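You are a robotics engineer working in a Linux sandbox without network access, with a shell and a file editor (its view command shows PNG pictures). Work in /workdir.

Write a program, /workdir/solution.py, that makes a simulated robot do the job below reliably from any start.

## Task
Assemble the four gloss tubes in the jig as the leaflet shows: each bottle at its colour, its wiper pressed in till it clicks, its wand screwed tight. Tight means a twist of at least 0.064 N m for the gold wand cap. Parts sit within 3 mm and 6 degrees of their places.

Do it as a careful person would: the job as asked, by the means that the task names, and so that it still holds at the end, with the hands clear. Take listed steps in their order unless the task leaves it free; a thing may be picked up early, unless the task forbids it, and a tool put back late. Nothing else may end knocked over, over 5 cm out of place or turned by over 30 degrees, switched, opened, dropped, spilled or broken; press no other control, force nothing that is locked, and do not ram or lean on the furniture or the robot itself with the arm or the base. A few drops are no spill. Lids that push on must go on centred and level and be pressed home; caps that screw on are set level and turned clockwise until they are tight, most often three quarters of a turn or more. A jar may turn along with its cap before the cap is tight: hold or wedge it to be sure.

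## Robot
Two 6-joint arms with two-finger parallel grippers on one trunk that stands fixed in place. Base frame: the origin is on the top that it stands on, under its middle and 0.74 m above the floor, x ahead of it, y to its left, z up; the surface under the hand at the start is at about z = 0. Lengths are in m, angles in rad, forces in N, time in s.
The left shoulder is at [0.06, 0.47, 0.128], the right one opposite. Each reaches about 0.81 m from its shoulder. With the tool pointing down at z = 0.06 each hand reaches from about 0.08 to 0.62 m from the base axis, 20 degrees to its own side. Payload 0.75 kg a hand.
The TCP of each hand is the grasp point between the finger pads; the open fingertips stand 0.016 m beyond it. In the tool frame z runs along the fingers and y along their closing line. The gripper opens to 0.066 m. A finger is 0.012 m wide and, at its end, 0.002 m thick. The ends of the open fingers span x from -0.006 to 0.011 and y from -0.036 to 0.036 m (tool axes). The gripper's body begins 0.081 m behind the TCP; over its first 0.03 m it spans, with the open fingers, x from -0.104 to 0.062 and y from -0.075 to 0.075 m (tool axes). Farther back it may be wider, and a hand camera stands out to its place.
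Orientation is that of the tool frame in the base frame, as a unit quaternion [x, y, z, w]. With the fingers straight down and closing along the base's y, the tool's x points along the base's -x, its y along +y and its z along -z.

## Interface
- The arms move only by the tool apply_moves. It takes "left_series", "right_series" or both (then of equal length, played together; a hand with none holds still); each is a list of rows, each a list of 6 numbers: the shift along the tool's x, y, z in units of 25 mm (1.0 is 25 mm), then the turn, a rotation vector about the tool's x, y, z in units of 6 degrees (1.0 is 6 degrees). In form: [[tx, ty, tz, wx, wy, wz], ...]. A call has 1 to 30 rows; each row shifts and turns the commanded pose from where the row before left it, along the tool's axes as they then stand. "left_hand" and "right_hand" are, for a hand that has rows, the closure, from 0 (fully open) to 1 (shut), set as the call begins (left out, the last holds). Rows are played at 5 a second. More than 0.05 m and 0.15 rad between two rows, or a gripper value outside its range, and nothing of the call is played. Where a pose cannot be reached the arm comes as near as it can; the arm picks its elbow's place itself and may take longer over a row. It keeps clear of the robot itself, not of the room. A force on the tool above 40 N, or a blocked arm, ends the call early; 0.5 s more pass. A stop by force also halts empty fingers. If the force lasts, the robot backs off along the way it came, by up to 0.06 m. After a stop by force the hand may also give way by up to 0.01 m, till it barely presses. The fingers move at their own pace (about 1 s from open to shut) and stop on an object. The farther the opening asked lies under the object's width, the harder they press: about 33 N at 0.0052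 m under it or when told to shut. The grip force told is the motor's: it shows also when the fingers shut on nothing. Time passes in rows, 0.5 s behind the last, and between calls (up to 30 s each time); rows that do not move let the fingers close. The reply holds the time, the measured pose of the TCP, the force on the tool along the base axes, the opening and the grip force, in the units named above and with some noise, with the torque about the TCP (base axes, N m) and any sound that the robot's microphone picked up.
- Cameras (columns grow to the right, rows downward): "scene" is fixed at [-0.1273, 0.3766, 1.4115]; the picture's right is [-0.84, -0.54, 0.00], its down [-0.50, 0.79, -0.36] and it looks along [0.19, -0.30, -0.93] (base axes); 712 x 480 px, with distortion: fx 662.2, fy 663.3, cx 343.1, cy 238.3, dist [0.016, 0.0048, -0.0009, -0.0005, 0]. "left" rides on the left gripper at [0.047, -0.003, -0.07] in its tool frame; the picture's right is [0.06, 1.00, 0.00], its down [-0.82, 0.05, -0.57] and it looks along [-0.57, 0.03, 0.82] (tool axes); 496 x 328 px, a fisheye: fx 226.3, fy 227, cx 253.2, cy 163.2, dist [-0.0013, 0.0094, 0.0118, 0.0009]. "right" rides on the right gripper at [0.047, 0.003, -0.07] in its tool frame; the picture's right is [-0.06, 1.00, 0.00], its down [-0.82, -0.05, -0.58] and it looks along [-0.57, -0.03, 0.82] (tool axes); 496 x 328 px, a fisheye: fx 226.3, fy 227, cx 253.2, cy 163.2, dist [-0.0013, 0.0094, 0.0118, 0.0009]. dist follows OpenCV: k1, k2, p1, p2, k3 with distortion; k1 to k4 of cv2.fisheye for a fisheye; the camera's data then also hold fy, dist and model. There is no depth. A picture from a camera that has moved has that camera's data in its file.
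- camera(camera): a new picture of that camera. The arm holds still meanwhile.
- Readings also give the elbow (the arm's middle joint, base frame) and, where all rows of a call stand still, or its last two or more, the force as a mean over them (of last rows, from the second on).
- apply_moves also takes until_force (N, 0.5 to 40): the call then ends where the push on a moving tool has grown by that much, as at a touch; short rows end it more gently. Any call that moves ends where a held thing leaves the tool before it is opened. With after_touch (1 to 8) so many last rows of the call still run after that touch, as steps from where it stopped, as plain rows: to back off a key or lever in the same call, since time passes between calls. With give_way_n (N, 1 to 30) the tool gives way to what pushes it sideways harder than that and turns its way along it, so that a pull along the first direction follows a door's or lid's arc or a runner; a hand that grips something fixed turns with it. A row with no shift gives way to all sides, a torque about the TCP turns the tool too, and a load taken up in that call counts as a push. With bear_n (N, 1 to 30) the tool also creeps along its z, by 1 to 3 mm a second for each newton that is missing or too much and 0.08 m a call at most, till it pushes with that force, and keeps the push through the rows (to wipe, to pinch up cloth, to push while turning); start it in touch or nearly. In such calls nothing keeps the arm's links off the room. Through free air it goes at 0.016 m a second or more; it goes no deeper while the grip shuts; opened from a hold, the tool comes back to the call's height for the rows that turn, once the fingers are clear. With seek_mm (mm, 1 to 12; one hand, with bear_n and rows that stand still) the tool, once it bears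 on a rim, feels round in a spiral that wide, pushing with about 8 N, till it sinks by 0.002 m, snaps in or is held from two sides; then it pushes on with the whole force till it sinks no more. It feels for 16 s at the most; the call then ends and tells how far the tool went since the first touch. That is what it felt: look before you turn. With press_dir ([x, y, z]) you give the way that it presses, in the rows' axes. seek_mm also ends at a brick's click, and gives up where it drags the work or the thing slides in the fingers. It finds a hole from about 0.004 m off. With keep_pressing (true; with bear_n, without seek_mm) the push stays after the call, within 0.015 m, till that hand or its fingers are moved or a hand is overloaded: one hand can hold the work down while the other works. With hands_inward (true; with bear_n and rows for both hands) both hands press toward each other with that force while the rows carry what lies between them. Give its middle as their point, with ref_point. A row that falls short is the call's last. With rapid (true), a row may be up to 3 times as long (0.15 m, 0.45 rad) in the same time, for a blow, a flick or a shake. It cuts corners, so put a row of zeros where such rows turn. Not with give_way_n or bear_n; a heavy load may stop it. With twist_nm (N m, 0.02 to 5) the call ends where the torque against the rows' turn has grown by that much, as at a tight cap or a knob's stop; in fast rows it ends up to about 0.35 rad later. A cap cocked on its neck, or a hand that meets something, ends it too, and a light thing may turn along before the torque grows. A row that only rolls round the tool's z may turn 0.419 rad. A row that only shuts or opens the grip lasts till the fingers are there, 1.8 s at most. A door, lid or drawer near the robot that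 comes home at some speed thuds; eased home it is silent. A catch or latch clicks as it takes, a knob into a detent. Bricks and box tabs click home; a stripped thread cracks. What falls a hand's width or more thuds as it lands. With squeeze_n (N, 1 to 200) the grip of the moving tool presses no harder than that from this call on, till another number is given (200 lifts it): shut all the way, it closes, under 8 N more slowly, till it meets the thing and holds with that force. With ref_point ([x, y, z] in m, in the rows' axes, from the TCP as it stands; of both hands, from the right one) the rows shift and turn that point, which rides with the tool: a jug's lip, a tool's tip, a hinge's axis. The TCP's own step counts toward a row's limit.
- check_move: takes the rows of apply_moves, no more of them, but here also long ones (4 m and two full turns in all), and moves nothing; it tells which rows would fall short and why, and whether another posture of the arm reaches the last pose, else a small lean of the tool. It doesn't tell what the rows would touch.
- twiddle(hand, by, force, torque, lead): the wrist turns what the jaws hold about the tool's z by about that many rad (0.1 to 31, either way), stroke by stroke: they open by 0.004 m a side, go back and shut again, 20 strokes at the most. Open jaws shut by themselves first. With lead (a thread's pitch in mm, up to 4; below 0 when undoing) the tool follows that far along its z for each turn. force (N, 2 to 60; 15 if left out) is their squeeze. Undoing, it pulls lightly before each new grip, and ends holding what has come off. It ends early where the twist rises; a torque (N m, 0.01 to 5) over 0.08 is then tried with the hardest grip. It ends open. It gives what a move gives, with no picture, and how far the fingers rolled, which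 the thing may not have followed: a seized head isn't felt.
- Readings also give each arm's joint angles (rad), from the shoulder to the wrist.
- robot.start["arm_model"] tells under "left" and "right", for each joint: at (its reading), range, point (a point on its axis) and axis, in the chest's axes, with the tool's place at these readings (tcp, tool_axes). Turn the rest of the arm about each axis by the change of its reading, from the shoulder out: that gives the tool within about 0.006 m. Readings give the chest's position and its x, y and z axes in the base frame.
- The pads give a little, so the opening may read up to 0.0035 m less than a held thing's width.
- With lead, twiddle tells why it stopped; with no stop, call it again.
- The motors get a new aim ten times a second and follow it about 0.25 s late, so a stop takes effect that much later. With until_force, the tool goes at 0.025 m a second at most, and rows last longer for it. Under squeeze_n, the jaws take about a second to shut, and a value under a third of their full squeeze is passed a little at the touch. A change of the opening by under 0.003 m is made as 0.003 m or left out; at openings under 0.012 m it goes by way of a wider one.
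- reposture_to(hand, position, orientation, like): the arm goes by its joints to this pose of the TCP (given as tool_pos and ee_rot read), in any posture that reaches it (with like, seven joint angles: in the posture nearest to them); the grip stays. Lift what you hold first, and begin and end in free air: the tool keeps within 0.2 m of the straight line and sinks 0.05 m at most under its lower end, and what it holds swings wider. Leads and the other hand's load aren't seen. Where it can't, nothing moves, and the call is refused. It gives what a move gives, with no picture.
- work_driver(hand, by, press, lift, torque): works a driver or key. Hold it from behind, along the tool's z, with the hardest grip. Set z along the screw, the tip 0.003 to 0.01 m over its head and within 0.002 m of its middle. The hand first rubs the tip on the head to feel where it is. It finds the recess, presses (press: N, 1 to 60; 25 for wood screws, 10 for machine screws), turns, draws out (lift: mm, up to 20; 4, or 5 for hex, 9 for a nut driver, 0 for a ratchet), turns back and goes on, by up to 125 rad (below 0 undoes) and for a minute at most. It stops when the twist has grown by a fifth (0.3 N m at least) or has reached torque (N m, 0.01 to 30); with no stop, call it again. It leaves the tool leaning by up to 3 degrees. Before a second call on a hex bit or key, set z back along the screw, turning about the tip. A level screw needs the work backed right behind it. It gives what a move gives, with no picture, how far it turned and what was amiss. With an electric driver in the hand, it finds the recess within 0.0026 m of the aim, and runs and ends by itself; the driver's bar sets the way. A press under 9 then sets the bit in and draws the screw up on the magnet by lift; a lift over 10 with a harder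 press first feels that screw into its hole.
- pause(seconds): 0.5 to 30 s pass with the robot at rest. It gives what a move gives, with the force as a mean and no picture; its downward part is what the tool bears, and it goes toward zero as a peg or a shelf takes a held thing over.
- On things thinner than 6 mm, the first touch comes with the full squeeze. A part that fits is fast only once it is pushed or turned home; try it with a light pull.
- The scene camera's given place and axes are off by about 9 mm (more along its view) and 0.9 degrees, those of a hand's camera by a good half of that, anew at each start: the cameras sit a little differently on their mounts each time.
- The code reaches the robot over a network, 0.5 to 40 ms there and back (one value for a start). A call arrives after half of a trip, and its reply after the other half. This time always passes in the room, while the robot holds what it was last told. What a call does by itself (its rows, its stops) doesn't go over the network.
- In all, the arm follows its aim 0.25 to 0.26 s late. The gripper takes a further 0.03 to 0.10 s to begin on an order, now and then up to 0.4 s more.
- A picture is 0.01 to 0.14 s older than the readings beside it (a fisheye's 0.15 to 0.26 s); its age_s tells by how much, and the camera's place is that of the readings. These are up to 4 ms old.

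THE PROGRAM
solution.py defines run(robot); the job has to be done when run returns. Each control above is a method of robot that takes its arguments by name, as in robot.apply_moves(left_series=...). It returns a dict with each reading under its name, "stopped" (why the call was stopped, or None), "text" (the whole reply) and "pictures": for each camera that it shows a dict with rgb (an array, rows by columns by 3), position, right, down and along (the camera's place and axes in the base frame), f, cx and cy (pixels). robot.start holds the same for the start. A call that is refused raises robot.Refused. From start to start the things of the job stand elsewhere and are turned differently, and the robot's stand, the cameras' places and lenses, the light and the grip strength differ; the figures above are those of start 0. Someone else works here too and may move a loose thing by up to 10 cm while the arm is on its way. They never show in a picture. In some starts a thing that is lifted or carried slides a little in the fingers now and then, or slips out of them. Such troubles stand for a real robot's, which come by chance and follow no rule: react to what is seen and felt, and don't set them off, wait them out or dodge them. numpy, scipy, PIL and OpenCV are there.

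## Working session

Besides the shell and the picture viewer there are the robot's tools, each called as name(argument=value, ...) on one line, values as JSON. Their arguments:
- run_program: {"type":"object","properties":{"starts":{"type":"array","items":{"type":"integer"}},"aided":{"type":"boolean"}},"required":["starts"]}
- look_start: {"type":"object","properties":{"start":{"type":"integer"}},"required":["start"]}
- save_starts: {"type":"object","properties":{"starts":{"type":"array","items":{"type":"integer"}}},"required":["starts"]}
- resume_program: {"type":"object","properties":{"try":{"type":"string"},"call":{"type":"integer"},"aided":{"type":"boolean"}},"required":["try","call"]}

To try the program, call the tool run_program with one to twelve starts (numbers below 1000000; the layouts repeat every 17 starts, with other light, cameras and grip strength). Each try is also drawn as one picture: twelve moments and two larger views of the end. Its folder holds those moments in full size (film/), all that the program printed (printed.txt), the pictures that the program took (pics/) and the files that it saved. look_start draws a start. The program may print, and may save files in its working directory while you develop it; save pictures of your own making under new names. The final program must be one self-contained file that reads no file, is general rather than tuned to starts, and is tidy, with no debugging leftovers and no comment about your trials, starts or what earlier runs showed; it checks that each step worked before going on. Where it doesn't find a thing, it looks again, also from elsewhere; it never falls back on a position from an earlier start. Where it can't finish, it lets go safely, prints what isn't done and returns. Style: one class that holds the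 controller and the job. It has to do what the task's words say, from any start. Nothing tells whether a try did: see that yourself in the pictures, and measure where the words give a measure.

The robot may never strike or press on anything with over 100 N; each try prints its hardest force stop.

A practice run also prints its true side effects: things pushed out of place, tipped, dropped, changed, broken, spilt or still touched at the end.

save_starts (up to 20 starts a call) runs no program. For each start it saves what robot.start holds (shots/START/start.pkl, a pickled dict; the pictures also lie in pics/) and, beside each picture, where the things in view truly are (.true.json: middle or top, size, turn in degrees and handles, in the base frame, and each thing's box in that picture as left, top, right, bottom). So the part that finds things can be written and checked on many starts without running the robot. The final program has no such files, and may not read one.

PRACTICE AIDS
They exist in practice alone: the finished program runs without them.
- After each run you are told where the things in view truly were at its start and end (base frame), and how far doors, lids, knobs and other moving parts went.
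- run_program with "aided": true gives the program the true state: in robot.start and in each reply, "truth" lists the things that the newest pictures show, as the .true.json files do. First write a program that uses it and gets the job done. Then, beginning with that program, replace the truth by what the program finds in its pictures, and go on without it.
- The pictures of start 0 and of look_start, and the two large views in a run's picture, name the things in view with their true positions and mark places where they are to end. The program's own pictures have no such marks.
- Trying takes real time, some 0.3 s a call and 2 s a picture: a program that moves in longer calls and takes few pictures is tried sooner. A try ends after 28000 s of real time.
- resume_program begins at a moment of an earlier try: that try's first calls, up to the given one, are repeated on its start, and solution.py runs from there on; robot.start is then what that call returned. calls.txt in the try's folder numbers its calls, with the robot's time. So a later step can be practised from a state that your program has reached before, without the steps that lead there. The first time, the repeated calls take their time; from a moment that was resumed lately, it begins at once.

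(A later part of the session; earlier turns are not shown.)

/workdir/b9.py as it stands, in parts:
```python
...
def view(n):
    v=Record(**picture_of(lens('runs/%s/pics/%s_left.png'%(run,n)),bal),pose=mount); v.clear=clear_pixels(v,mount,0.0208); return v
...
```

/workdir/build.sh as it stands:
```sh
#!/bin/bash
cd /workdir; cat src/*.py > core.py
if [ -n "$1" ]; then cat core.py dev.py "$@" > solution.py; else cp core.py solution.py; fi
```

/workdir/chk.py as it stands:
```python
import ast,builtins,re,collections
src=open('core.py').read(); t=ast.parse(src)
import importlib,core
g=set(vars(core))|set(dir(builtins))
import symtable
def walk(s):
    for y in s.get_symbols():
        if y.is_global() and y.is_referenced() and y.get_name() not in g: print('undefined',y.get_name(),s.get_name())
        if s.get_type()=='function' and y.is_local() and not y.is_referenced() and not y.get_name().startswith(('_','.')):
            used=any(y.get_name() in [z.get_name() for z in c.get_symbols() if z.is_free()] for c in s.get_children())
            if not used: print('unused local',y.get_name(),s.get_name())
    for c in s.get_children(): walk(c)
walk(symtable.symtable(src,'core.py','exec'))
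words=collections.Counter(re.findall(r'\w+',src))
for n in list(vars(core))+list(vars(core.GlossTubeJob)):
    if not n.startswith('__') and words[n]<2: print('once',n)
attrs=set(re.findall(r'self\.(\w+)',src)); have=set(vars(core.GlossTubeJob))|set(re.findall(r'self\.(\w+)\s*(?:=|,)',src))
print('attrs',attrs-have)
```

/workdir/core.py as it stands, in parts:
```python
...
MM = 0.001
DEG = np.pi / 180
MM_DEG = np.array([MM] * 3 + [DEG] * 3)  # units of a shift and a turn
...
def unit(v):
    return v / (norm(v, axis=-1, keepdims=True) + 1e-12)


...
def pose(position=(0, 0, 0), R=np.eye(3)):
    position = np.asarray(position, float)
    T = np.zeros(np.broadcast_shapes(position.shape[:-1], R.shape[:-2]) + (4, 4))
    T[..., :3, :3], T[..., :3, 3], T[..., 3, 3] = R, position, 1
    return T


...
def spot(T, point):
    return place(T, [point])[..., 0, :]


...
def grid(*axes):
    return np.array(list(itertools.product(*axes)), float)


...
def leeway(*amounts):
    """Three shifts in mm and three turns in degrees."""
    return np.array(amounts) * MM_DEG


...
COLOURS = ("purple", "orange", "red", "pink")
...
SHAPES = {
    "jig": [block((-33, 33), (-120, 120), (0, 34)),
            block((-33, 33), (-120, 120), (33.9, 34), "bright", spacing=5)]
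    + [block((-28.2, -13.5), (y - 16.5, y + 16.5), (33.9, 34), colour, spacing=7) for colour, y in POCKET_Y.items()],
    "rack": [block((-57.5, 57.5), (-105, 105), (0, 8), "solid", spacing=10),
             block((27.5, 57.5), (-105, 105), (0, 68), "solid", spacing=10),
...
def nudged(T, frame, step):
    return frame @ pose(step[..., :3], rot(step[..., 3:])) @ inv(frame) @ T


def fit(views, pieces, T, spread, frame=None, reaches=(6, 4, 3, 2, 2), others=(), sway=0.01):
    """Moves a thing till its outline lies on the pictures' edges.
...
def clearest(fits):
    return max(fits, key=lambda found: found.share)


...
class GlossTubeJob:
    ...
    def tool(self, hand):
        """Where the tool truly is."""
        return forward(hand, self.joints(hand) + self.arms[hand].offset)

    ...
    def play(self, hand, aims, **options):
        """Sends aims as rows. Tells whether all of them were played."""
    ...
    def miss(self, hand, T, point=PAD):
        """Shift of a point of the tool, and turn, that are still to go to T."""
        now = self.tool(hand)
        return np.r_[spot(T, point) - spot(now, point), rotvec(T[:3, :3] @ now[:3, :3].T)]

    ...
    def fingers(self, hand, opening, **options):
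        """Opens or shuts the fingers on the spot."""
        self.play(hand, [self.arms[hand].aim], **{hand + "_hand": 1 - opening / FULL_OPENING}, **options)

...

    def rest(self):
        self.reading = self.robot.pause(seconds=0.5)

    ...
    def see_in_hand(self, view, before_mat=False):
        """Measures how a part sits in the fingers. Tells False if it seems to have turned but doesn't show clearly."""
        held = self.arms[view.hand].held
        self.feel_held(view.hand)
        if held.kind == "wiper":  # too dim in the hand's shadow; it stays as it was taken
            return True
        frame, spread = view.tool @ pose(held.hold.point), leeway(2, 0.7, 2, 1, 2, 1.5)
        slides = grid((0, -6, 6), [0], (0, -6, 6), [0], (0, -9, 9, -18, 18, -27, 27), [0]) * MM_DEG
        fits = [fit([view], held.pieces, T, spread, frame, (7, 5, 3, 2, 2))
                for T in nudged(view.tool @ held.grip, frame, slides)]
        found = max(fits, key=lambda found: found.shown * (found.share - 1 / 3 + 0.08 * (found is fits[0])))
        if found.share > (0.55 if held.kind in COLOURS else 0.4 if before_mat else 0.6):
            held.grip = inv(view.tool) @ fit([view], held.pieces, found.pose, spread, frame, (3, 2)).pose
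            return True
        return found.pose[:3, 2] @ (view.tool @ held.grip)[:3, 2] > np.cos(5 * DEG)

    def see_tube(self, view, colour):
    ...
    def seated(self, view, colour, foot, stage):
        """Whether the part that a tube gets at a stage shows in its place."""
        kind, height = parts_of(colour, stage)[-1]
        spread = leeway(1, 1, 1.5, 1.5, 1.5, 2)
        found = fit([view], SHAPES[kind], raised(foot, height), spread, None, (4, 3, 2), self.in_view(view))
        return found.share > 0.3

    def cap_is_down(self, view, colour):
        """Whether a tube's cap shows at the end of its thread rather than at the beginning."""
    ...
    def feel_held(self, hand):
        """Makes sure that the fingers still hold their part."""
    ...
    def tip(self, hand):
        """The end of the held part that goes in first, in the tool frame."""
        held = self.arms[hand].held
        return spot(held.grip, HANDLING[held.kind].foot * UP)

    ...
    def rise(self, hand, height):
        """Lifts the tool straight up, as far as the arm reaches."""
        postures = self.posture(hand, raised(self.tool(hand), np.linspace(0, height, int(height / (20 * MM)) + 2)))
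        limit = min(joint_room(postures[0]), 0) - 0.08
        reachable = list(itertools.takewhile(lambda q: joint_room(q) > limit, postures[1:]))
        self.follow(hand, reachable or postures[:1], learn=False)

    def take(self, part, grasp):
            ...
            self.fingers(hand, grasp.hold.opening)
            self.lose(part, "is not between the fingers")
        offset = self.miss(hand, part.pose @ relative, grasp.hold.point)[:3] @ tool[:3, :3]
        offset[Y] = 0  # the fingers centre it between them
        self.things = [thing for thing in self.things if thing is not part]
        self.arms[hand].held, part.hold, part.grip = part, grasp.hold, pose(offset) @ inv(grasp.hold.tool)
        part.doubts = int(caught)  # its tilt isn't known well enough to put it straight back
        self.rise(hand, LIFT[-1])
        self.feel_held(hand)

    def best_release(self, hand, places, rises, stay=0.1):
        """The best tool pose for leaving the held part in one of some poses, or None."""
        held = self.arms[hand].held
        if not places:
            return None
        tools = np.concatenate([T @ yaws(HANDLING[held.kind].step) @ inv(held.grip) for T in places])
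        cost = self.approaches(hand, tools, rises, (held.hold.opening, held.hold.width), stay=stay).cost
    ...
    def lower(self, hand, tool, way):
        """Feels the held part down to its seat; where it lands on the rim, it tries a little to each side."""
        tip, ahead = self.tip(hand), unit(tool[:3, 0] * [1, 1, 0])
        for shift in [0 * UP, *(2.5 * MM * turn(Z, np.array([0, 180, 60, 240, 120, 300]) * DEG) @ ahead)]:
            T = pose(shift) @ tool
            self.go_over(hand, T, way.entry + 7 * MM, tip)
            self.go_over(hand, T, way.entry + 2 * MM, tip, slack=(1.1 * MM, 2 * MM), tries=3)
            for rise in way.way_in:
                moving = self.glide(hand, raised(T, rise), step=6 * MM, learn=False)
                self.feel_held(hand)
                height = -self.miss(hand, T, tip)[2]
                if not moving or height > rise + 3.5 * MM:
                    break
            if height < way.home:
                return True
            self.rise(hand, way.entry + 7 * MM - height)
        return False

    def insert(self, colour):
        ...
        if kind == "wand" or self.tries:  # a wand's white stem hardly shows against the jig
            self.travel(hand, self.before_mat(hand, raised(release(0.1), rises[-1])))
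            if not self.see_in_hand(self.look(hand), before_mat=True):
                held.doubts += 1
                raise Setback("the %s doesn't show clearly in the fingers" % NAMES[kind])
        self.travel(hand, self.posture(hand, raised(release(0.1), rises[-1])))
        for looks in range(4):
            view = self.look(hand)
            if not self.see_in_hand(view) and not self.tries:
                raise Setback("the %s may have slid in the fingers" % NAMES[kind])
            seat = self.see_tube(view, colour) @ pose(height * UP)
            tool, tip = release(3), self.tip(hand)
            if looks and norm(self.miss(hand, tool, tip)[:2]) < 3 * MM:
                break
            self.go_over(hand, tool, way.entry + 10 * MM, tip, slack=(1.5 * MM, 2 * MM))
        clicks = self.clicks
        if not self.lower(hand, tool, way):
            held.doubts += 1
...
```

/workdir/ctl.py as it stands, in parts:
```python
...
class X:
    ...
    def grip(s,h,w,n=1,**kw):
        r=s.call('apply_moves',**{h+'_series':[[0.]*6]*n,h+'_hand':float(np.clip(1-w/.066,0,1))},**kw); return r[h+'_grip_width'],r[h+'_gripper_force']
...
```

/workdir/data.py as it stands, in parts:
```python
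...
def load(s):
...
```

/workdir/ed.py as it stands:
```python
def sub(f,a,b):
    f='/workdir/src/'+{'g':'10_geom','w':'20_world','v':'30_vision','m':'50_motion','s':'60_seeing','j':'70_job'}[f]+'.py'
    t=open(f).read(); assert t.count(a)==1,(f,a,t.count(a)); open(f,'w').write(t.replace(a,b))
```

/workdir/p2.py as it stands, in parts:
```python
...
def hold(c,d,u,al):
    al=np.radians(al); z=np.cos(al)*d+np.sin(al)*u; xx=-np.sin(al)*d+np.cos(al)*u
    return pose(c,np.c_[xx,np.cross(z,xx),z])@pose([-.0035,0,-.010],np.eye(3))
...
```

```bash
cd /workdir && cat src/30_vision.py; cat c6.py; cat k1.py
```

```text
# ---------------------------------------------------------------- pictures

MAT_COLOUR = np.array([0.62, 1.0, 0.82])
# How things look once the mat has its colour: the logs of red and of blue over green, then the spread along and
# across the way from grey to there.
TINTS = {"mat": (-0.48, -0.2, 0.14, 0.06), "plain": (0.0, -0.03, 0.08, 0.06), "purple": (0.6, 0.85, 0.35, 0.14),
         "orange": (0.62, -0.75, 0.4, 0.13), "red": (1.35, 0.1, 0.35, 0.14), "pink": (0.5, 0.2, 0.14, 0.08),
         "gold": (0.22, -1.2, 0.5, 0.16)}
SHADES = np.array([[0.3, 0.59, 0.11], [0.14, -0.12, -0.02], [-0.05, -0.09, 0.14]], "f4").T  # colour edges are less true
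CUES = (*COLOURS, "gold", "solid", "bright", "dark", "white")
ONE = 64  # images are kept as small integers, in which this stands for 1


def blur(image, sigma):
    return cv2.GaussianBlur(image, (0, 0), sigma)


def sample(image, pixels):
    """An image's values at pixels in any arrangement; nothing outside it."""
    flat = pixels.reshape(-1, 2).astype("f4")
    rows = np.resize(flat, (len(flat) // 512 + 1, 512, 2))
    values = cv2.remap(image, rows, None, cv2.INTER_LINEAR, borderMode=cv2.BORDER_CONSTANT)
    values = values.reshape(-1, *image.shape[2:])[:len(flat)]
    return values.reshape(pixels.shape[:-1] + image.shape[2:]) / np.float32(ONE)


def mat_colour(pictures):
    """The colour of the green mat as a camera shows it."""
    rgb = np.vstack([blur(picture["rgb"], 1.5)[::4, ::4].reshape(-1, 3) for picture in pictures]) + 1.0
    green = rgb[(rgb[:, 1] > 1.15 * rgb[:, 0]) & (rgb[:, 1] > rgb[:, 2]) & (rgb[:, 1] > 60)]
    return np.median(green / green[:, 1:2], 0)


def cue_images(rgb):
    """For each cue, how much of it every pixel has."""
    logs = np.log(blur(rgb, 0.8) + 6)
    tint = logs[..., ::2] - logs[..., 1:2]
    odds = {}
    for name, (red, blue, along, across) in TINTS.items():
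        way, off = unit(np.array([red, blue], "f4")), tint - np.array([red, blue], "f4")
        odds[name] = (1 + ((off @ way / along) ** 2 + (off[..., ::-1] @ (way * [1, -1]) / across) ** 2) / 6) ** -4
    total = sum(odds.values()) + 0.01
    light = blur(rgb, 0.6).mean(2)
    lit = np.clip(light / 15 - 1.5, 0, 1)
    cues = {name: odd / total * lit for name, odd in odds.items()}
    level = 1.5 * np.log1p(light / 20)
    glare = np.clip(blur(rgb, 0.6).min(2) / 40 - 3.75, 0, 1)  # pixels this bright have lost their true tint
    cues.update(solid=1 - cues["mat"], bright=level, dark=4 - level,
                white=np.maximum(cues["plain"], glare) + 0.6 * level)
    return np.array([np.clip(cues[name] * ONE + 0.5, 0, 255).astype("u1") for name in CUES])


def picture_of(picture, balance):
    """A picture's lens, its shades in linear light, and its cues."""
    rgb = (picture["rgb"] * balance).astype("f4")
    shades = blur(np.minimum(rgb / 255, 1.4) ** 2.2 @ SHADES, 0.7) * 240 * ONE
    return dict(lens=picture, shades=shades.astype("i2"), cues=cue_images(rgb))


def project(view, points):
    """Where points show in a fisheye picture."""
    lens, T = view.lens, view.pose.astype(points.dtype)
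    x, y, z = np.moveaxis((points - T[:3, 3]) @ T[:3, :3], -1, 0)
    radius = np.sqrt(x * x + y * y) + 1e-9
    angle = np.minimum(np.arctan2(radius, z), 1.5)
    scale = angle * np.polyval(np.array([*lens["dist"][::-1], 1], points.dtype), angle * angle) / radius
    return np.stack([x * scale * lens["f"] + lens["cx"], y * scale * lens["fy"] + lens["cy"]], -1)


def clear_pixels(view, mount, opening):
    """The pixels inside the lens's circle that the fingers don't cover."""
    clear = np.zeros(view.shades.shape[:2], "u1")
    cv2.circle(clear, (round(view.lens["cx"]), round(view.lens["cy"])), 245, ONE, -1)
    clear[:3], clear[-3:], clear[:, :3], clear[:, -3:] = 0, 0, 0, 0
    height, width = clear.shape
    for finger, edge in zip(project(Record(lens=view.lens, pose=mount), finger_corners(opening)), (0, width)):
        for pair in zip(finger, [*finger[1:], [[edge, height], [edge, 0.55 * height]]]):
            cv2.fillConvexPoly(clear, cv2.convexHull(np.vstack(pair).round().astype("i4")), 0)
    return cv2.erode(clear, np.ones((3, 3)))


def hidden(points, eye, things):
    """Which points lie behind (or inside) things, each given as its pieces and its pose."""
    covered = np.zeros(len(points), bool)
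    for pieces, T in things:
        ends = (np.vstack([points, eye]) - T[:3, 3]) @ T[:3, :3]
        for piece in pieces:
            heights = ends @ piece.normals.T - piece.levels + 0.3 * MM
            if piece.half[2] > 0.3 * MM and heights.min(0).max() < 0:
                here, there = heights[:-1], heights[-1]
                crossing = here / (here - there + 1e-12)
                enter = np.where(here > 0, np.where(there > 0, 2, crossing), 0).max(1)
                covered |= enter < np.where(there > 0, crossing, 1).min(1)
    return covered


def outline(view, pieces, T, others=()):
    """Points of the pieces' outlines that a view shows: in the thing's frame, in the picture, the outward directions
    there, and their cues."""
    edges = np.vstack([piece.edges for piece in pieces])
    cues = np.concatenate([[CUES.index(piece.cue)] * len(piece.edges) for piece in pieces if piece.cue])
    sight = spot(inv(T), view.pose[:3, 3]) - edges[:, 0]
    rim = np.sum(sight * edges[:, 2], 1) * np.sum(sight * edges[:, 3], 1) < 0
    edges, cues = edges[rim], cues[rim]
    points = place(T, edges[:, 0])
    pixels = project(view, points)
    along, out = (project(view, points + MM * way @ T[:3, :3].T) - pixels
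                  for way in (edges[:, 1], edges[:, 2] + edges[:, 3]))
    normals = unit(along)[:, ::-1] * [1, -1]
    normals *= np.sign(np.sum(normals * out, 1, keepdims=True))
    end_on = np.abs(np.sum(edges[:, 1] * unit(sight[rim]), 1)) > 0.97
    shown = ((sample(view.clear, pixels + 2 * normals) * sample(view.clear, pixels - 2 * normals) > 0.9)
             & ~end_on & ~hidden(points, view.pose[:3, 3], [(pieces, T), *others]))
    return edges[shown, 0], pixels[shown], normals[shown], cues[shown]


def find_edges(view, pixels, normals, cues, reach):
    """Looks along each outward direction for where the cue falls. Gives the way there, and how clear the edge is."""
    steps = np.arange(-reach - 2, reach + 2.1, 0.5)
    line = pixels[:, None] + steps[:, None] * normals[:, None]
    beside = [line + side * normals[:, None, ::-1] * [1, -1] for side in (-0.7, 0.7)]
    layer = cues[:, None, None] * [0, view.cues.shape[1]]
    cue = sum(sample(view.cues.reshape(-1, view.cues.shape[2]), points + layer) for points in beside) / 2
    shades = sum(sample(view.shades, points) for points in beside) / 2
    clear = sample(view.clear, line)
    fall = (cue[:, 1:-7] - cue[:, 7:-1]) * clear[:, 1:-7] * clear[:, 7:-1]
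    slope = norm(shades[:, 3:-5] - shades[:, 5:-3], axis=-1)
    steps = steps[4:-4]
    best = np.argmax(np.clip(fall, 0, 0.6) * np.sqrt(slope) * np.exp(-0.5 * (steps / reach) ** 2), 1)[:, None]
    weights = np.maximum(slope - 0.6 * np.take_along_axis(slope, best, 1), 0) * (np.abs(steps - steps[best]) < 1.6)
    clarity = np.clip(np.take_along_axis(fall, best, 1)[:, 0] / 0.15 - 0.5, 0, 1)
    return weights @ steps / (weights.sum(1) + 1e-9), clarity * (np.abs(steps[best[:, 0]]) < reach)


def nudged(T, frame, step):
    return frame @ pose(step[..., :3], rot(step[..., 3:])) @ inv(frame) @ T


def fit(views, pieces, T, spread, frame=None, reaches=(6, 4, 3, 2, 2), others=(), sway=0.01):
    """Moves a thing till its outline lies on the pictures' edges.

    It may shift and turn by about `spread`, in the axes of `frame`, and each picture may shift by `sway` pixels.
    The result tells the pose, how well it is known, how many points of the outline show, and what share found an edge.
    """
    frame = pose(T[:3, 3]) if frame is None else frame
    prior = np.diag(np.r_[spread, [sway] * 2 * len(views)] ** -2.0)
    step = np.zeros(len(prior))
    for reach in reaches:
        near = nudged(T, frame, step[:6] + 1e-4 * np.eye(7, 6))
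        rows = []
        for view, shift in zip(views, np.eye(len(prior))[6:].reshape(len(views), 2, -1)):
            points, pixels, normals, cues = outline(view, pieces, near[6], others)
            J = normals @ shift
            J[:, :6] = np.sum((project(view, place(near[:6], points)) - pixels) * normals, -1).T / 1e-4
            rows.append((J, *find_edges(view, pixels + shift @ step, normals, cues, reach)))
        J, gaps, clarity = map(np.concatenate, zip(*rows))
        change = np.zeros(len(prior))
        for scale in np.geomspace(reach / 1.5, max(reach / 4, 0.7), 5):
            weights = 0.5 * clarity / (1 + ((gaps - J @ change) / scale) ** 2) ** 2
            known = J.T @ (J * weights[:, None])
            change = np.linalg.solve(known + prior, J.T @ (weights * gaps) - prior @ step)
        step += change
    found = clarity * (np.abs(gaps - J @ change) < 1.1)
    return Record(pose=nudged(T, frame, step[:6]), known=known[:6, :6], shown=len(gaps),
                  share=found.sum() / (len(gaps) + 5))


def clearest(fits):
    return max(fits, key=lambda found: found.share)


def plan_of(views, points, cues):
    """The cues at points of the room, as a mean over the views that counts the near ones most."""
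    total = np.zeros((len(cues) + 1,) + points.shape[:-1], "f4")
    for view in views:
        squares = np.sum((points - view.pose[:3, 3].astype("f4")) ** 2, -1)
        near = squares < 0.42 ** 2
        if near.any():
            pixels = project(view, points[near])
            weight = sample(view.clear, pixels) * (0.04 / squares[near]) ** 3
            total[:, near] += [weight * sample(view.cues[CUES.index(cue)], pixels) for cue in cues] + [weight]
    return dict(zip(cues, total[:-1] / np.where(total[-1] > 1e-3, total[-1], np.nan)))


def sweep(views, pieces, stances, centre, extent, cell, count):
    """Slides a thing's outline from above over plans of an area, in each stance. Gives the most telling poses."""
    cues = sorted({"solid", *(piece.cue for piece in pieces if piece.cue)})
    rim = int(max(np.abs(place(stances, piece.edges[:, 0])[..., :2]).max(initial=0) for piece in pieces) / cell) + 4
    nx, ny = (np.asarray(extent) / cell).astype(int)
    cells = np.moveaxis(np.mgrid[-nx - rim:nx + rim + 1, -ny - rim:ny + rim + 1, 0:1][..., 0], 0, -1)
    floor = cells * cell + [*centre[:2], 0]
    plans, best, which = {}, np.zeros((2 * nx + 1, 2 * ny + 1), "f4"), 0

    def shifted(cue, point):
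        layer = round(point[2] / (2 * cell))
        if layer not in plans:
            plans[layer] = plan_of(views, (floor + UP * layer * 2 * cell).astype("f4"), cues)
        i, j = np.round(point[:2] / cell).astype(int) + rim
        return plans[layer][cue][i:i + 2 * nx + 1, j:j + 2 * ny + 1]

    for number, T in enumerate(stances):
        marks = []
        for piece in pieces:
            edges = piece.edges @ T[:3, :3].T
            edges = edges[(edges[:, 2, 2] > 0.01) != (edges[:, 3, 2] > 0.01)]
            edges = edges[~hidden(edges[:, 0] + T[:3, 3], T[:3, 3] + 10 * UP, [(pieces, T)])]
            if len(edges) > 7 and np.linalg.eigvalsh(np.cov(edges[:, 0, :2].T))[0] > (1.6 * MM) ** 2:
                edges = edges[np.linspace(0, len(edges) - 1, min(len(edges), 16)).astype(int)]
                points, outward = edges[:, 0] + T[:3, 3], unit((edges[:, 2] + edges[:, 3]) * [1, 1, 0]) * cell * 0.8
                fall = sum(np.fmin(np.fmax(shifted(piece.cue, point - out) - shifted(piece.cue, point + out), 0), 0.5)
                           for point, out in zip(points, outward)) / len(points)
                inside = 0.7 * points[::2] + 0.3 * np.r_[spot(T, piece.middle)[:2], points[:, 2].mean()]
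                filling = piece.cue if piece.cue in TINTS else "solid"
                fill = sum(np.fmin(shifted(filling, point), 1) for point in inside) / len(inside)
                marks.append(np.sqrt(fall) * fill)
        score = (sum(marks) / len(marks)) ** 2 * (0.5 + 0.5 * np.min(marks, 0) / (np.max(marks, 0) + 1e-6))
        best, which = np.maximum(score, best), np.where(score > best, number, which)
    peaks = np.argwhere((best == cv2.dilate(best, np.ones((7, 7)))) & (best > 0.04))
    peaks = sorted(map(tuple, peaks), key=lambda peak: -best[peak])[:count]
    return [(best[peak], pose(floor[rim:, rim:][peak]) @ stances[which[peak]]) for peak in peaks]


def blobs(views, cue, area):
    """The points over an area at which the views agree best that there is much of a colour."""
    axes = [np.arange(*ends, 5 * MM) for ends in (*area.T, (10 * MM, 100 * MM))]
    points = np.stack(np.meshgrid(*axes, indexing="ij"), -1).astype("f4")
    amount = gaussian_filter(np.nan_to_num([plan_of(views, row, [cue])[cue] for row in points]), 1.2)
    peaks = np.argwhere((amount == maximum_filter(amount, 7)) & (amount > 0.25))
    return [(amount[peak], points[peak]) for peak in sorted(map(tuple, peaks), key=lambda peak: -amount[peak])]


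def best_views(views, pieces, T, others, count=5):
    """The views that show a thing best."""
    points = place(T, np.vstack([piece.edges[::7, 0] for piece in pieces]))
    worth = [np.mean(sample(view.clear, project(view, points)) * ~hidden(points, view.pose[:3, 3], others))
             / norm(view.pose[:3, 3] - T[:3, 3]) ** 2 for view in views]
    return [views[i] for i in np.argsort(worth)[::-1][:count] if worth[i] > 0]


def best_fit(views, pieces, guesses, spread, point, **options):
    """The best of the fits from several first guesses, each turning about a point of the thing."""
    return clearest(fit(views, pieces, T, spread, pose(spot(T, point)), **options) for T in guesses)


def fit_mount(hand, views):
    """Where a camera sits on its hand, from the open fingers, which stay put while the background changes."""
    rgb = np.percentile([view.lens["rgb"] for view in views], 80, axis=0)
    view = Record(**picture_of({**views[0].lens, "rgb": rgb}, 1), pose=CAMERA_MOUNT[hand],
                  clear=np.full(rgb.shape[:2], ONE, "u1"))
    pieces, spread = pad_pieces(FULL_OPENING), leeway(5, 5, 5, 0.35, 0.35, 0.35)
    found = clearest(fit([view], pieces, pose(shift), spread, view.pose, (12, 8, 5, 3, 2, 2))
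                     for shift in grid(*[(-6 * MM, 0, 6 * MM)] * 3))
    return Record(pose=inv(found.pose) @ view.pose, weight=root(found.known + np.diag(spread ** -2)))


def sight_jig(view, centre, extent):
    """The jig as a single picture shows it to its camera, or None."""
    for _, T in sweep([view], SHAPES["jig"], yaws(5), centre, extent, 6 * MM, 1):
        found = fit([view], SHAPES["jig"], T, leeway(15, 15, 15, 4, 4, 4), reaches=(10, 7, 5, 3, 2, 2))
        if found.share > 0.7 and found.shown > 100:
            doubt = inv(found.known + np.eye(6)) + np.diag(leeway(0.3, 0.3, 0.3, 0.1, 0.1, 0.1)) ** 2
            return Record(hand=view.hand, joints=view.joints, camera=view.pose, pose=found.pose,
                          weight=root(inv(doubt)), worth=found.share * found.shown)
    return None


def adjust(sightings, mounts):
    """The joints' offsets, the cameras' mounts and the jig's pose that agree best with all sightings of the jig.

    Also tells for each hand how many of its sightings agree with them.
    """
    def unpack(x):
        arms = {hand: (y[:6], mounts[hand].pose @ pose(y[6:9], rot(y[9:])))
                for hand, y in zip(SIDE, x[3:].reshape(2, 12))}
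        return arms, pose([x[0], x[1], 0], turn(Z, x[2]))

    def misses(x):
        (arms, jig), rows = unpack(x), []
        for seen in sightings:
            offset, mount = arms[seen.hand]
            T = seen.camera @ inv(forward(seen.hand, seen.joints + offset) @ mount) @ jig
            rows.append(seen.weight @ np.r_[T[:3, 3] - seen.pose[:3, 3], rotvec(T[:3, :3] @ seen.pose[:3, :3].T)])
        for hand, y in zip(SIDE, x[3:].reshape(2, 12)):
            rows += [y[:6] / [0.02, 0.02, 0.02, 0.06, 0.03, 0.06], mounts[hand].weight @ y[6:]]
        return np.concatenate(rows)

    T = max(sightings, key=lambda seen: seen.worth).pose
    guess = np.r_[T[:2, 3], np.arctan2(T[1, 0], T[0, 0]), np.zeros(24)]
    result = least_squares(misses, guess, loss="soft_l1", x_scale=0.01)
    agreeing = [seen.hand for seen, miss in zip(sightings, result.fun.reshape(-1, 6)) if norm(miss) < 7]
    return *unpack(result.x), {hand: agreeing.count(hand) for hand in SIDE}
import glob,pickle,sys,numpy as np
from core import *
rng=np.random.default_rng(0); rows=[]
spread=leeway(2,0.7,2,1,2,1.5)
slides=grid((0,-6,6),[0],(0,-6,6),[0],(0,-9,9,-18,18,-27,27),[0])*MM_DEG
for f in sorted(glob.glob('/tmp/bottle_*'))[int(sys.argv[1])::2]:
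    E=pickle.load(open(f,'rb'))
    for e in E:
        if e['first']: g0=e['held']['grip']; ref=None
        v=e['view']; hold=e['held']['hold']; P=SHAPES[e['held']['kind']]; frame=v.tool@pose(hold.point)
        row=dict(run=e['run'],call=e['call'],over=e['over'],first=e['first'],lean=np.degrees(np.arccos(-hold.tool[2,2])),g0=g0,point=hold.point,tool=v.tool,truth=e['truth'],fits={},still={})
        for ang in (0,6,16):
            step=np.r_[rng.normal(0,min(ang,10)/4),0,rng.normal(0,min(ang,10)/4),0,ang*rng.choice([-1,1]),0]*MM_DEG
            g=nudged(g0,pose(hold.point),step)
            if ang==0 or e['first']:
                F=[fit([v],P,T,spread,frame,(7,5,3,2,2)) for T in nudged(v.tool@g,frame,slides)]
                row['fits'][ang]=[(inv(v.tool)@x.pose,x.share,x.shown) for x in F]
            if ref is not None:
                g=nudged(ref,pose(hold.point),step); s=fit([v],P,v.tool@g,spread/10,frame,(2,)); row['still'][ang]=(s.share,s.shown)
        if e['first']: ref=inv(v.tool)@fit([v],P,v.tool@row['fits'][0][0][0],spread,frame,(3,2)).pose
        rows.append(row)
pickle.dump(rows,open('/tmp/c6_%s.pkl'%sys.argv[1],'wb'))


def run(robot):
    job = GlossTubeJob(robot); hand = "left"; arm = job.arms[hand]
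    np.set_printoptions(precision=1, suppress=True)
    T0 = job.read_pose(hand); arm.aim = T0.copy(); frame = pose(spot(T0, PAD - 7 * MM * UP))
    def step(name, *amounts):
        job.play(hand, [nudged(arm.aim, frame, np.array(amounts) * MM_DEG)])
        T = job.read_pose(hand)
        print(name, amounts, (spot(T, PAD) - spot(T0, PAD)) / MM, rotvec(T[:3, :3] @ T0[:3, :3].T) / DEG, job.reading[hand + "_ft_force"], job.reading[hand + "_moment"])
    print(robot.start[hand + "_tool_pos"], robot.start[hand + "_ft_force"])
    step("still", 0, 0, 0, 0, 0, 0)
    for a in (2, 2, -4, -2, -2, 4):
        step("yaw", 0, 0, 0, 0, 0, a)
    for x, y in ((2, 0), (-2, 2), (-2, -2), (2, -2), (0, 2)):
        step("shift", x, y, 0, 0, 0, 0)
```

```bash
cd /workdir && cat > c8.py <<'E'
import pickle,numpy as np
from core import *
np.set_printoptions(precision=2,suppress=True,linewidth=200)
rows=pickle.load(open('/tmp/c6_0.pkl','rb'))+pickle.load(open('/tmp/c6_1.pkl','rb'))
print(len(rows), rows[0].keys(), type(rows[0]['truth']))
def ang(a,b): return np.degrees(np.arccos(np.clip(a[:3,2]@b[:3,2],-1,1)))
def choose(F,bonus):
    return max(range(len(F)),key=lambda i:F[i][2]*(F[i][1]-1/3+bonus*(i==0)))
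def choose2(F,margin):
    i=choose(F,0.08)
    return i if F[i][1]>F[0][1]+margin else 0
for name,ch in [('now',lambda F:choose(F,0.08)),('b.15',lambda F:choose(F,0.15)),('m.05',lambda F:choose2(F,0.05)),('m.1',lambda F:choose2(F,0.1)),('m.15',lambda F:choose2(F,0.15))]:
  for a in (0,6,16):
    out=[]
    for r in rows:
        if a not in r['fits'] or not r['first']: continue
        F=r['fits'][a]; i=ch(F)
        g,share,shown=F[i]
        # reference: the as-taken grip
        out.append((ang(g,r['g0']),share,round(r['lean'])))
    o=np.array(out); acc=o[:,1]>0.55
    print(name,a,len(o),'accepted',acc.sum(),'err>5',(acc&(o[:,0]>5)).sum(),'err>8',(acc&(o[:,0]>8)).sum(),'pct',np.percentile(o[acc,0],[50,90,97]), 'leans of bad',o[acc&(o[:,0]>8),2][:12])
E
OMP_NUM_THREADS=1 python3 c8.py
```

```text
331 dict_keys(['run', 'call', 'over', 'first', 'lean', 'g0', 'point', 'tool', 'truth', 'fits', 'still']) <class 'dict'>
now 0 164 accepted 160 err>5 0 err>8 0 pct [0.42 0.94 1.3 ] leans of bad []
now 6 164 accepted 159 err>5 4 err>8 2 pct [0.73 1.72 4.71] leans of bad [28. 28.]
now 16 164 accepted 161 err>5 7 err>8 5 pct [0.54 1.5  6.85] leans of bad [28. 28. 28. 28. 28.]
b.15 0 164 accepted 159 err>5 0 err>8 0 pct [0.42 0.93 1.28] leans of bad []
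b.15 6 164 accepted 155 err>5 3 err>8 1 pct [0.81 2.53 4.61] leans of bad [28.]
b.15 16 164 accepted 161 err>5 7 err>8 5 pct [0.54 1.5  6.85] leans of bad [28. 28. 28. 28. 28.]
m.05 0 164 accepted 160 err>5 0 err>8 0 pct [0.42 0.94 1.3 ] leans of bad []
m.05 6 164 accepted 159 err>5 4 err>8 2 pct [0.73 1.72 4.71] leans of bad [28. 28.]
m.05 16 164 accepted 161 err>5 7 err>8 5 pct [0.54 1.5  6.85] leans of bad [28. 28. 28. 28. 28.]
m.1 0 164 accepted 159 err>5 0 err>8 0 pct [0.42 0.93 1.28] leans of bad []
m.1 6 164 accepted 157 err>5 4 err>8 2 pct [0.79 2.42 4.72] leans of bad [28. 28.]
m.1 16 164 accepted 161 err>5 7 err>8 5 pct [0.54 1.5  6.85] leans of bad [28. 28. 28. 28. 28.]
m.15 0 164 accepted 159 err>5 0 err>8 0 pct [0.42 0.93 1.28] leans of bad []
m.15 6 164 accepted 153 err>5 2 err>8 0 pct [0.83 2.63 4.57] leans of bad []
m.15 16 164 accepted 161 err>5 7 err>8 5 pct [0.54 1.5  6.85] leans of bad [28. 28. 28. 28. 28.]
```

```bash
cd /workdir && cat >> c8.py <<'E'
print()
for r in rows:
    F=r['fits'][0]; i=choose(F,0.08); g,share,shown=F[i]
    e=ang(g,r['g0'])
    if e>2.2: print(r['run'],r['call'],'first',r['first'],'over',np.round(r['over'],3),'lean',round(r['lean']),'err %.1f share %.2f shown %d | local err %.1f share %.2f shown %d'%(e,share,shown,ang(F[0][0],r['g0']),F[0][1],F[0][2]), 'still',r['still'].get(0))
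import collections
print(collections.Counter((round(r['lean']),r['first']) for r in rows))
for L in (0,14,28,45,60):
    s=np.array([r['fits'][0][0][1] for r in rows if round(r['lean'])==L])
    if len(s): print(L,len(s),np.percentile(s,[0,5,25,50]))
E
OMP_NUM_THREADS=1 python3 c8.py | tail -n +17
```

```text
Traceback (most recent call last):
  File "/workdir/c8.py", line 27, in <module>
    if e>2.2: print(r['run'],r['call'],'first',r['first'],'over',np.round(r['over'],3),'lean',round(r['lean']),'err %.1f share %.2f shown %d | local err %.1f share %.2f shown %d'%(e,share,shown,ang(F[0][0],r['g0']),F[0][1],F[0][2]), 'still',r['still'].get(0))
                                                                 ~~~~~~~~^^^^^^^^^^^^^
numpy._core._exceptions._UFuncOutputCastingError: Cannot cast ufunc 'multiply' output from dtype('float64') to dtype('bool') with casting rule 'same_kind'
```

```bash
cd /workdir && sed -i "s/np.round(r\['over'\],3)/r['over']/" c8.py && OMP_NUM_THREADS=1 python3 c8.py | tail -n +17
```

```text
018_start61 177 first True over False lean 14 err 4.0 share 0.75 shown 109 | local err 4.0 share 0.75 shown 109 still None
023_start92 220 first False over True lean 28 err 19.6 share 0.58 shown 69 | local err 1.5 share 0.53 shown 63 still (np.float32(0.5347222), 64)
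Counter({(0, False): 112, (0, True): 111, (14, True): 39, (14, False): 39, (28, False): 16, (28, True): 14})
0 223 [0.49 0.59 0.66 0.72]
14 78 [0.33 0.59 0.69 0.72]
28 30 [0.31 0.41 0.55 0.58]
```

```bash
cd /workdir && cp -r src src_024 && cat > e30.py <<'E'
from ed import sub
sub('s','''        """Measures how a part sits in the fingers. Tells False if it seems to have turned but doesn't show clearly."""
''','''        """Measures how a part sits in the fingers. Tells False if it seems to have slid but doesn't show clearly."""
''')
sub('s','''        frame, spread = view.tool @ pose(held.hold.point), leeway(2, 0.7, 2, 1, 2, 1.5)
        slides = grid((0, -6, 6), [0], (0, -6, 6), [0], (0, -9, 9, -18, 18, -27, 27), [0]) * MM_DEG
        fits = [fit([view], held.pieces, T, spread, frame, (7, 5, 3, 2, 2))
                for T in nudged(view.tool @ held.grip, frame, slides)]
        found = max(fits, key=lambda found: found.shown * (found.share - 1 / 3 + 0.08 * (found is fits[0])))
        if found.share > (0.55 if held.kind in COLOURS else 0.4 if before_mat else 0.6):
            held.grip = inv(view.tool) @ fit([view], held.pieces, found.pose, spread, frame, (3, 2)).pose
            return True
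        return found.pose[:3, 2] @ (view.tool @ held.grip)[:3, 2] > np.cos(5 * DEG)
''','''        T, frame, spread = view.tool @ held.grip, view.tool @ pose(held.hold.point), leeway(2, 0.7, 2, 1, 2, 1.5)

        def slides(pieces, *tilts):
            guesses = nudged(T, frame, grid((0, -6, 6), [0], (0, -6, 6), [0], tilts, [0]) * MM_DEG)
            return [fit([view], pieces, guess, spread, frame, (7, 5, 3, 2, 2)) for guess in guesses]

        if held.kind == "wand" and not before_mat:  # only its cap stands out; that tells whether it has stayed put
            cap = held.pieces[:1]
            return fit([view], cap, T, spread / 10, frame, (2,)).share > 0.76 * clearest(slides(cap, 0, -12, 12)).share
        near, *others = slides(held.pieces, 0, -9, 9, -18, 18, -27, 27)
        found = max(others, key=lambda found: found.shown * (found.share - 1 / 3))
        if found.share < near.share + 0.08:
            found = near
        if found.share > (0.55 if held.kind in COLOURS else 0.4):
            held.grip = inv(view.tool) @ fit([view], held.pieces, found.pose, spread, frame, (3, 2)).pose
            return True
        return found.pose[:3, 2] @ T[:3, 2] > np.cos(5 * DEG)
''')
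sub('s','''        return found.share > 0.3

    def cap_is_down''','''        return found.share > (0.42 if kind == "wand" and self.tries < 3 else 0.3)

    def cap_is_down''')
sub('j','''            if not self.see_in_hand(view) and not self.tries:
''','''            if not self.see_in_hand(view) and self.tries < 3:
''')
sub('m','''    def rest(self):
''','''    def wiggle(self, hand, point):
        """Turns the hand a little to and fro about the vertical through a point, while it keeps its push."""
        turns = np.outer([1, 1, -1, -1, 0], leeway(0, 0, 0, 0, 0, 2.5))
        return self.play(hand, nudged(self.arms[hand].aim, pose(point), turns))

    def rest(self):
''')
sub('j','''        tip, ahead = self.tip(hand), unit(tool[:3, 0] * [1, 1, 0])
        for shift''','''        tip, ahead = self.tip(hand), unit(tool[:3, 0] * [1, 1, 0])
        square = self.arms[hand].held.kind in COLOURS

        def height():
            self.feel_held(hand)
            return -self.miss(hand, tool, tip)[2]

        for shift''')
sub('j','''                self.feel_held(hand)
                height = -self.miss(hand, T, tip)[2]
                if not moving or height > rise + 3.5 * MM:
                    break
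            if height < way.home:
                return True
            self.rise(hand, way.entry + 7 * MM - height)
''','''                if moving and square and height() > max(rise + 3.5 * MM, way.home):  # its corners may have caught
                    moving = self.wiggle(hand, spot(T, tip))
                if not moving or height() > rise + 3.5 * MM:
                    break
            if height() < way.home:
                return True
            self.rise(hand, way.entry + 7 * MM - height())
''')
E
python3 e30.py && ./build.sh && python3 chk.py; ls /tmp/wand_* | head -3; ls /tmp/wand_* /tmp/bottle_* | wc -l; cat b9.py | head -40; cat dev.py | head -120
```

```text
undefined hand top
undefined side top
undefined y top
undefined colour top
undefined kind top
undefined shoulder top
unused local elbow arm_balls
unused local wrist arm_balls
unused local elbow shoulder_load
unused local one solid
unused local two solid
unused local shift moved
unused local ring pad_pieces
unused local width holds
unused local cost holds
unused local point holds
unused local total cue_images
unused local lit cue_images
unused local views blobs
unused local cue blobs
unused local others best_views
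unused local points best_views
unused local agreeing adjust
unused local step glide
unused local left_out known
unused local left travel
unused local things before_mat
unused local rays before_mat
unused local self choices
unused local hand choices
unused local T choices
unused local rises choices
unused local options choices
unused local target calibrate
unused local kind missing
unused local shifts see_again
unused local pieces slides
unused local foot see_wiper
unused local others see_wiper
unused local spread see_wiper
unused local self bare
unused local centres clear_out
unused local rises fetch
attrs set()
/tmp/wand_016_start34.pkl
/tmp/wand_016_start35.pkl
/tmp/wand_016_start36.pkl
90
import sys,json,cv2,numpy as np,glob
from PIL import Image
from core import *
from b2 import pics
from vz import draw
np.set_printoptions(precision=2,suppress=True,linewidth=200)
run='024_start99'
def lens(f):
    j=json.load(open(f[:-3]+'json')); j['rgb']=np.array(Image.open(f).convert('RGB')); return j
P=[f for c,t,f in pics(run) if 'left' in f]
own=[Record(lens=lens(f)) for f in P[:8]]
mount=fit_mount('left',own).pose; bal=MAT_COLOUR/mat_colour([v.lens for v in own])
print((mount[:3,3]-CAMERA_MOUNT['left'][:3,3])*1e3)
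def view(n):
    v=Record(**picture_of(lens('runs/%s/pics/%s_left.png'%(run,n)),bal),pose=mount); v.clear=clear_pixels(v,mount,0.0208); return v
out=[]
for n in (656,659,662,666,669,673,676):
    v=view(n); res=[]
    point=PAD-6*MM*UP; frame=pose(point); spread=leeway(2,0.7,2,1,2,1.5)
    for lean in range(20,110,5):
        best=None
        for h in (9,16,23):
            for d in (0,6,12):
                H=holds([lean],[h],d,22,[30])[0]
                f=fit([v],SHAPES['wand'],inv(H.tool),spread,frame,(7,5,3,2,2))
                if best is None or f.shown*(f.share-1/3)>best.shown*(best.share-1/3): best=f
        res.append(best)
    tilt=lambda f:np.degrees(np.arccos(-f.pose[2,2]))
    print(n,' '.join('%.0f:%.2f/%d'%(tilt(f),f.share,f.shown) for f in res))
    b=max(res,key=lambda f:f.shown*(f.share-1/3)); print('   best',tilt(b),b.pose[:3,3]*1e3,spot(b.pose,[0,0,-.056])*1e3)
    out.append(draw(v,[(SHAPES['wand'],b.pose)],3)[300:750,600:900])
Image.fromarray(np.hstack(out)).save('viz/b9.png')


# ---- development harness (not part of the final program)
import pickle, time, traceback, copy, functools
class Recorder:
    def __init__(s,robot):
        s._r=robot; s.start=robot.start; s.Refused=robot.Refused; s.log=[('start',{},s.slim(robot.start),None)]; s.truth=robot.start.get('truth'); s.job=None
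        s.snaps=[]; s.t=0; s.depth=0; s.fits=[]; s.t0=time.process_time()
    def slim(s,r):
        r=dict(r); r['pictures']={k:{a:b for a,b in p.items() if a!='rgb'} for k,p in (r.get('pictures') or {}).items()}; return r
    def __getattr__(s,name):
        def call(**kw):
            try: r=getattr(s._r,name)(**kw)
            except s.Refused as e: s.note('# REFUSED',name,str(e)[:200]); raise
            if r.get('truth'): s.truth=r['truth']
            s.log.append((name,kw,s.slim(r),None)); s.t=r.get('t',s.t)
            for p in (r.get('pictures') or {}).values(): p['call']=len(s.log)-1
            if name!='camera':
                extra=[l for l in r['text'].split('\n') if not l.startswith(('t:','left_','right_','chest','stops so')) and 'allow a turn' not in l]
                if r.get('stopped') or extra: s.note('#',r['stopped'],extra)
            return r
        return call
    def note(s,*a):
        with open('dev.txt','a') as f: print('%4d %4.0f %4.0f'%(len(s.log)-1,s.t,time.process_time()-s.t0),'  '*s.depth,*a,file=f)
import numpy as np
def small_view(v): return Record(hand=v.hand,joints=v.joints,opening=v.opening,lens={a:b for a,b in v.lens.items() if a!='rgb'})
def state_of(job):
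    def thing(t): return {k:v for k,v in vars(t).items() if k!='pieces'}
    return copy.deepcopy(dict(arms={h:{**vars(a),'held':thing(a.held) if a.held else None} for h,a in job.arms.items()},things=[thing(t) for t in job.things],
        stages=job.stages,fixtures=job.fixtures[-1].middle[0] if len(job.fixtures)==len(FIXTURES)+1 else None,clutter=job.clutter.astype('f2'),views=[small_view(v) for v in job.views],tries=job.tries,hints=job.hints,clicks=job.clicks,
        reading={k:v for k,v in job.reading.items() if k not in('pictures','truth','arm_model')}))
CENTRE={'wiper':.00625,'wand':-.0125,'jig':.017,'rack':.034,'board':.008,'leaflet':.133}
def versus(rec,kind,T):
    "estimate minus truth, mm"
    c=spot(T,[0,0,CENTRE.get(kind,.0365)]); key={'wand':'wand cap','wiper':'wiper','rack':'rack','jig':'jig','board':'board','leaflet':'leaflet'}.get(kind,kind+' gloss')
    L=[t for t in rec.truth or [] if key in t['name']]
    if not L: return 'at %s'%(c*1e3)
    t=min(L,key=lambda t:norm(t['centre']-c)); s='err %s tilt %.0f/%.0f'%((c-t['centre'])*1e3,np.degrees(np.arccos(np.clip(T[2,2],-1,1))),t['tilt'])
    if kind in COLOURS or kind in FURNITURE: s+=' yaw %.1f'%((np.degrees(np.arctan2(T[1,0],T[0,0]))-t['yaw']+45)%90-45)
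    return s
def instrument(job,rec):
    g=globals(); plain=g['fit']
    def fit_(*a,**k): r=plain(*a,**k); rec.fits.append(r); return r
    g['fit']=fit_
    def show(a):
        if isinstance(a,str): return a
        if isinstance(a,Record) and hasattr(a,'kind'): return '%s@%s'%(a.kind,None if a.pose is None else np.round(middle(a.kind,a.pose)*1e3))
        if isinstance(a,Record) and hasattr(a,'hold'):
            return '%s a%.0f h%.0f o%.0f lean%.0f side%.0f c%.1f'%(a.hand,np.degrees(np.arccos(-a.hold.tool[2,2])),spot(a.hold.tool,a.hold.point)[2]*1e3,a.hold.opening*1e3,np.degrees(np.arccos(-a.tool[2,2])),np.degrees(np.arcsin(a.tool[2,1])),a.cost)
        return ''
    def wrap(name,after=None,enter=False,snap=False):
        f=getattr(job,name,None)
        if f is None: return
        def w(*a,**k):
            if enter: rec.note(name,*filter(None,map(show,a)))
            if snap:
                rec.snaps.append((len(rec.log)-1,name,state_of(job),[small_view(x) if hasattr(x,'lens') else ('thing',[t is x for t in job.things].index(True)) if any(t is x for t in job.things) else x if isinstance(x,(str,int,float,tuple,np.ndarray)) else None for x in a]))
            n=len(rec.fits); rec.depth+=enter
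            try: r=f(*a,**k)
            except Setback as e:
                if enter or after: rec.note('!!',name,e,'shares',np.round([100*x.share for x in rec.fits[n:]][-9:]) if after else '')
                raise
            finally: rec.depth-=enter
            if after:
                F=rec.fits[n:]; b=max(F,key=lambda x:x.share) if F else None
                rec.note(name,after(r,*a),'sh %.2f/%d last %.2f/%d n%d'%(b.share,b.shown,F[-1].share,F[-1].shown,len(F)) if F else '')
            if not rec.depth or name in('take_stock',): del rec.fits[:]
            return r
        setattr(job,name,w)
    for n in ('advance',): wrap(n,enter=True,snap=True)
    for n in ('prepare','take','put_down','fetch','press','screw','recover','look_everywhere','lower','clear_out'): wrap(n,enter=True)
    H=lambda v:job.arms[v.hand].held
    wrap('calibrate',lambda r,*a:' '.join('%s off %s mount %s'%(h,x.offset*1e3,(x.mount[:3,3]-CAMERA_MOUNT[h][:3,3])*1e3) for h,x in job.arms.items())+' jig '+versus(rec,'jig',job.jig.pose))
    wrap('take_stock',lambda r,*a:'missing %s hints %s'%([t.kind for t in job.things if not t.seen],[(k,c*1e3) for k,c in r]),snap=True)
    wrap('see_again',lambda r,v,t,*a:'%s %s %s'%(t.kind,r,versus(rec,t.kind,t.pose)),snap=True)
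    def in_hand(r,v,*a):
        h=H(v); d=h.grip@h.hold.tool; return '%s '%r+'%s slid %s %s | %s w%.1f'%(h.kind,(spot(d,h.hold.point)-h.hold.point)*1e3,np.degrees(rotvec(d[:3,:3])),versus(rec,h.kind,v.tool@h.grip),v.opening*1e3)
    wrap('see_in_hand',in_hand,snap=True)
    wrap('see_tube',lambda r,v,c:'%s %s'%(c,versus(rec,c,r) if job.stages[c] else versus(rec,'jig',job.jig.pose)),snap=True)
    wrap('seated',lambda r,v,c,f,s:'%s %s %s'%(c,s,r),snap=True)
    wrap('cap_is_down',lambda r,v,c:'%s %s'%(c,r),snap=True)
    wrap('see_wiper',lambda r,v,f:'sh %.2f %s'%(r.share,versus(rec,'wiper',r.pose)),snap=True)
    wrap('settle',lambda r,h,T,p=PAD,*a:'%s'%(job.miss(h,T,p)/MM_DEG))
    wrap('fingers',lambda r,h,o:'%.0f -> %.1f'%(o*1e3,job.opening(h)*1e3))
    wrap('roll',lambda r,h,a,*x:'%.2f %s q6 %.2f twist %.2f'%(a,r,job.joints(h)[5],job.twist(h)))
    glide=job.glide
    def glide_(h,T,*a,**k):
        r=glide(h,T,*a,**k)
        if k.get('learn') is False: rec.note('push',r,job.miss(h,T)[:3]*1e3,'F',np.array(job.reading[h+'_ft_force']))
        return r
    job.glide=glide_
def run(robot):
    np.set_printoptions(precision=1,suppress=True,linewidth=250)
    rec=Recorder(robot); job=GlossTubeJob(rec); rec.job=job; instrument(job,rec)
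    try: main(job,rec)
    except Exception: rec.note(traceback.format_exc()); raise
    finally:
        rec.snaps.append((len(rec.log)-1,'end',state_of(job),[])); rec.note('end')
        pickle.dump(rec.log,open('log.pkl','wb')); pickle.dump(rec.snaps,open('snaps.pkl','wb'))
```

```bash
cd /workdir && cat > c9.py <<'E'
import glob,pickle,sys,numpy as np
import core, sol_024
from core import *
rng=np.random.default_rng(0); rows=[]
def call(mod,e,grip,before_mat):
    job=mod.GlossTubeJob.__new__(mod.GlossTubeJob); v=e['view']
    held=Record(kind=e['held']['kind'],pieces=SHAPES[e['held']['kind']],hold=e['held']['hold'],grip=grip.copy())
    job.arms={v.hand:Record(held=held)}; job.feel_held=lambda h:None
    return bool(job.see_in_hand(v,before_mat)),held.grip
def ang(a,b): return np.degrees(np.arccos(np.clip(a[:3,2]@b[:3,2],-1,1)))
for f in sorted(glob.glob('/tmp/wand_*')+glob.glob('/tmp/bottle_*'))[int(sys.argv[1])::2]:
    E=pickle.load(open(f,'rb')); ref=None
    for e in E:
        wand=e['held']['kind']=='wand'; hold=e['held']['hold']
        mat=e.get('mat', not e['over']) if wand else False
        if wand and not e['over'] or not wand and e['first']:
            g0=e['held']['grip']; ok,ref=call(core,e,g0,wand); ok0,ref0=call(sol_024,e,g0,wand)
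            a=rng.choice([5,9,16,25])*rng.choice([-1,1]); g=nudged(g0,pose(hold.point),np.r_[rng.normal(0,2),0,rng.normal(0,2),0,a,0]*MM_DEG)
            ok1,g1=call(core,e,g,wand); ok2,g2=call(sol_024,e,g,wand)
            rows.append(('first',wand,f,e['call'],ok,ok0,ang(ref,ref0),a,ok1,ang(g1,ref),ok2,ang(g2,ref)))
        elif ref is not None:
            ok,g=call(core,e,ref,False); rows.append(('later',wand,f,e['call'],ok,ang(g,ref)))
pickle.dump(rows,open('/tmp/c9_%s.pkl'%sys.argv[1],'wb'))
E
python3 - <<'E'
import pickle
E=pickle.load(open('/tmp/wand_016_start34.pkl','rb')); print(E[0].keys(), [(e['call'],e['over']) for e in E])
E
(time (OMP_NUM_THREADS=1 python3 c9.py 0 & OMP_NUM_THREADS=1 python3 c9.py 1; wait)) 2>&1 | tail -8
```

```text
dict_keys(['run', 'call', 'over', 'view', 'held', 'after', 'truth', 'tries', 'first']) [(502, False), (505, True), (508, True), (539, False), (542, True), (545, True), (573, False), (603, False), (606, True), (610, True), (640, False), (664, False), (667, True), (670, True)]
Still running in the background as job /tmp/bash_jobs.1000/2b450e26f661 (pid 19103).
```

```bash
cd /workdir && ps aux | grep c9.py | head -3; ls -la /tmp/c9_* 2>/dev/null
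```

```text
agent    19327  0.0  0.0   4320  2648 ?        S    11:13   0:00 grep c9.py
```

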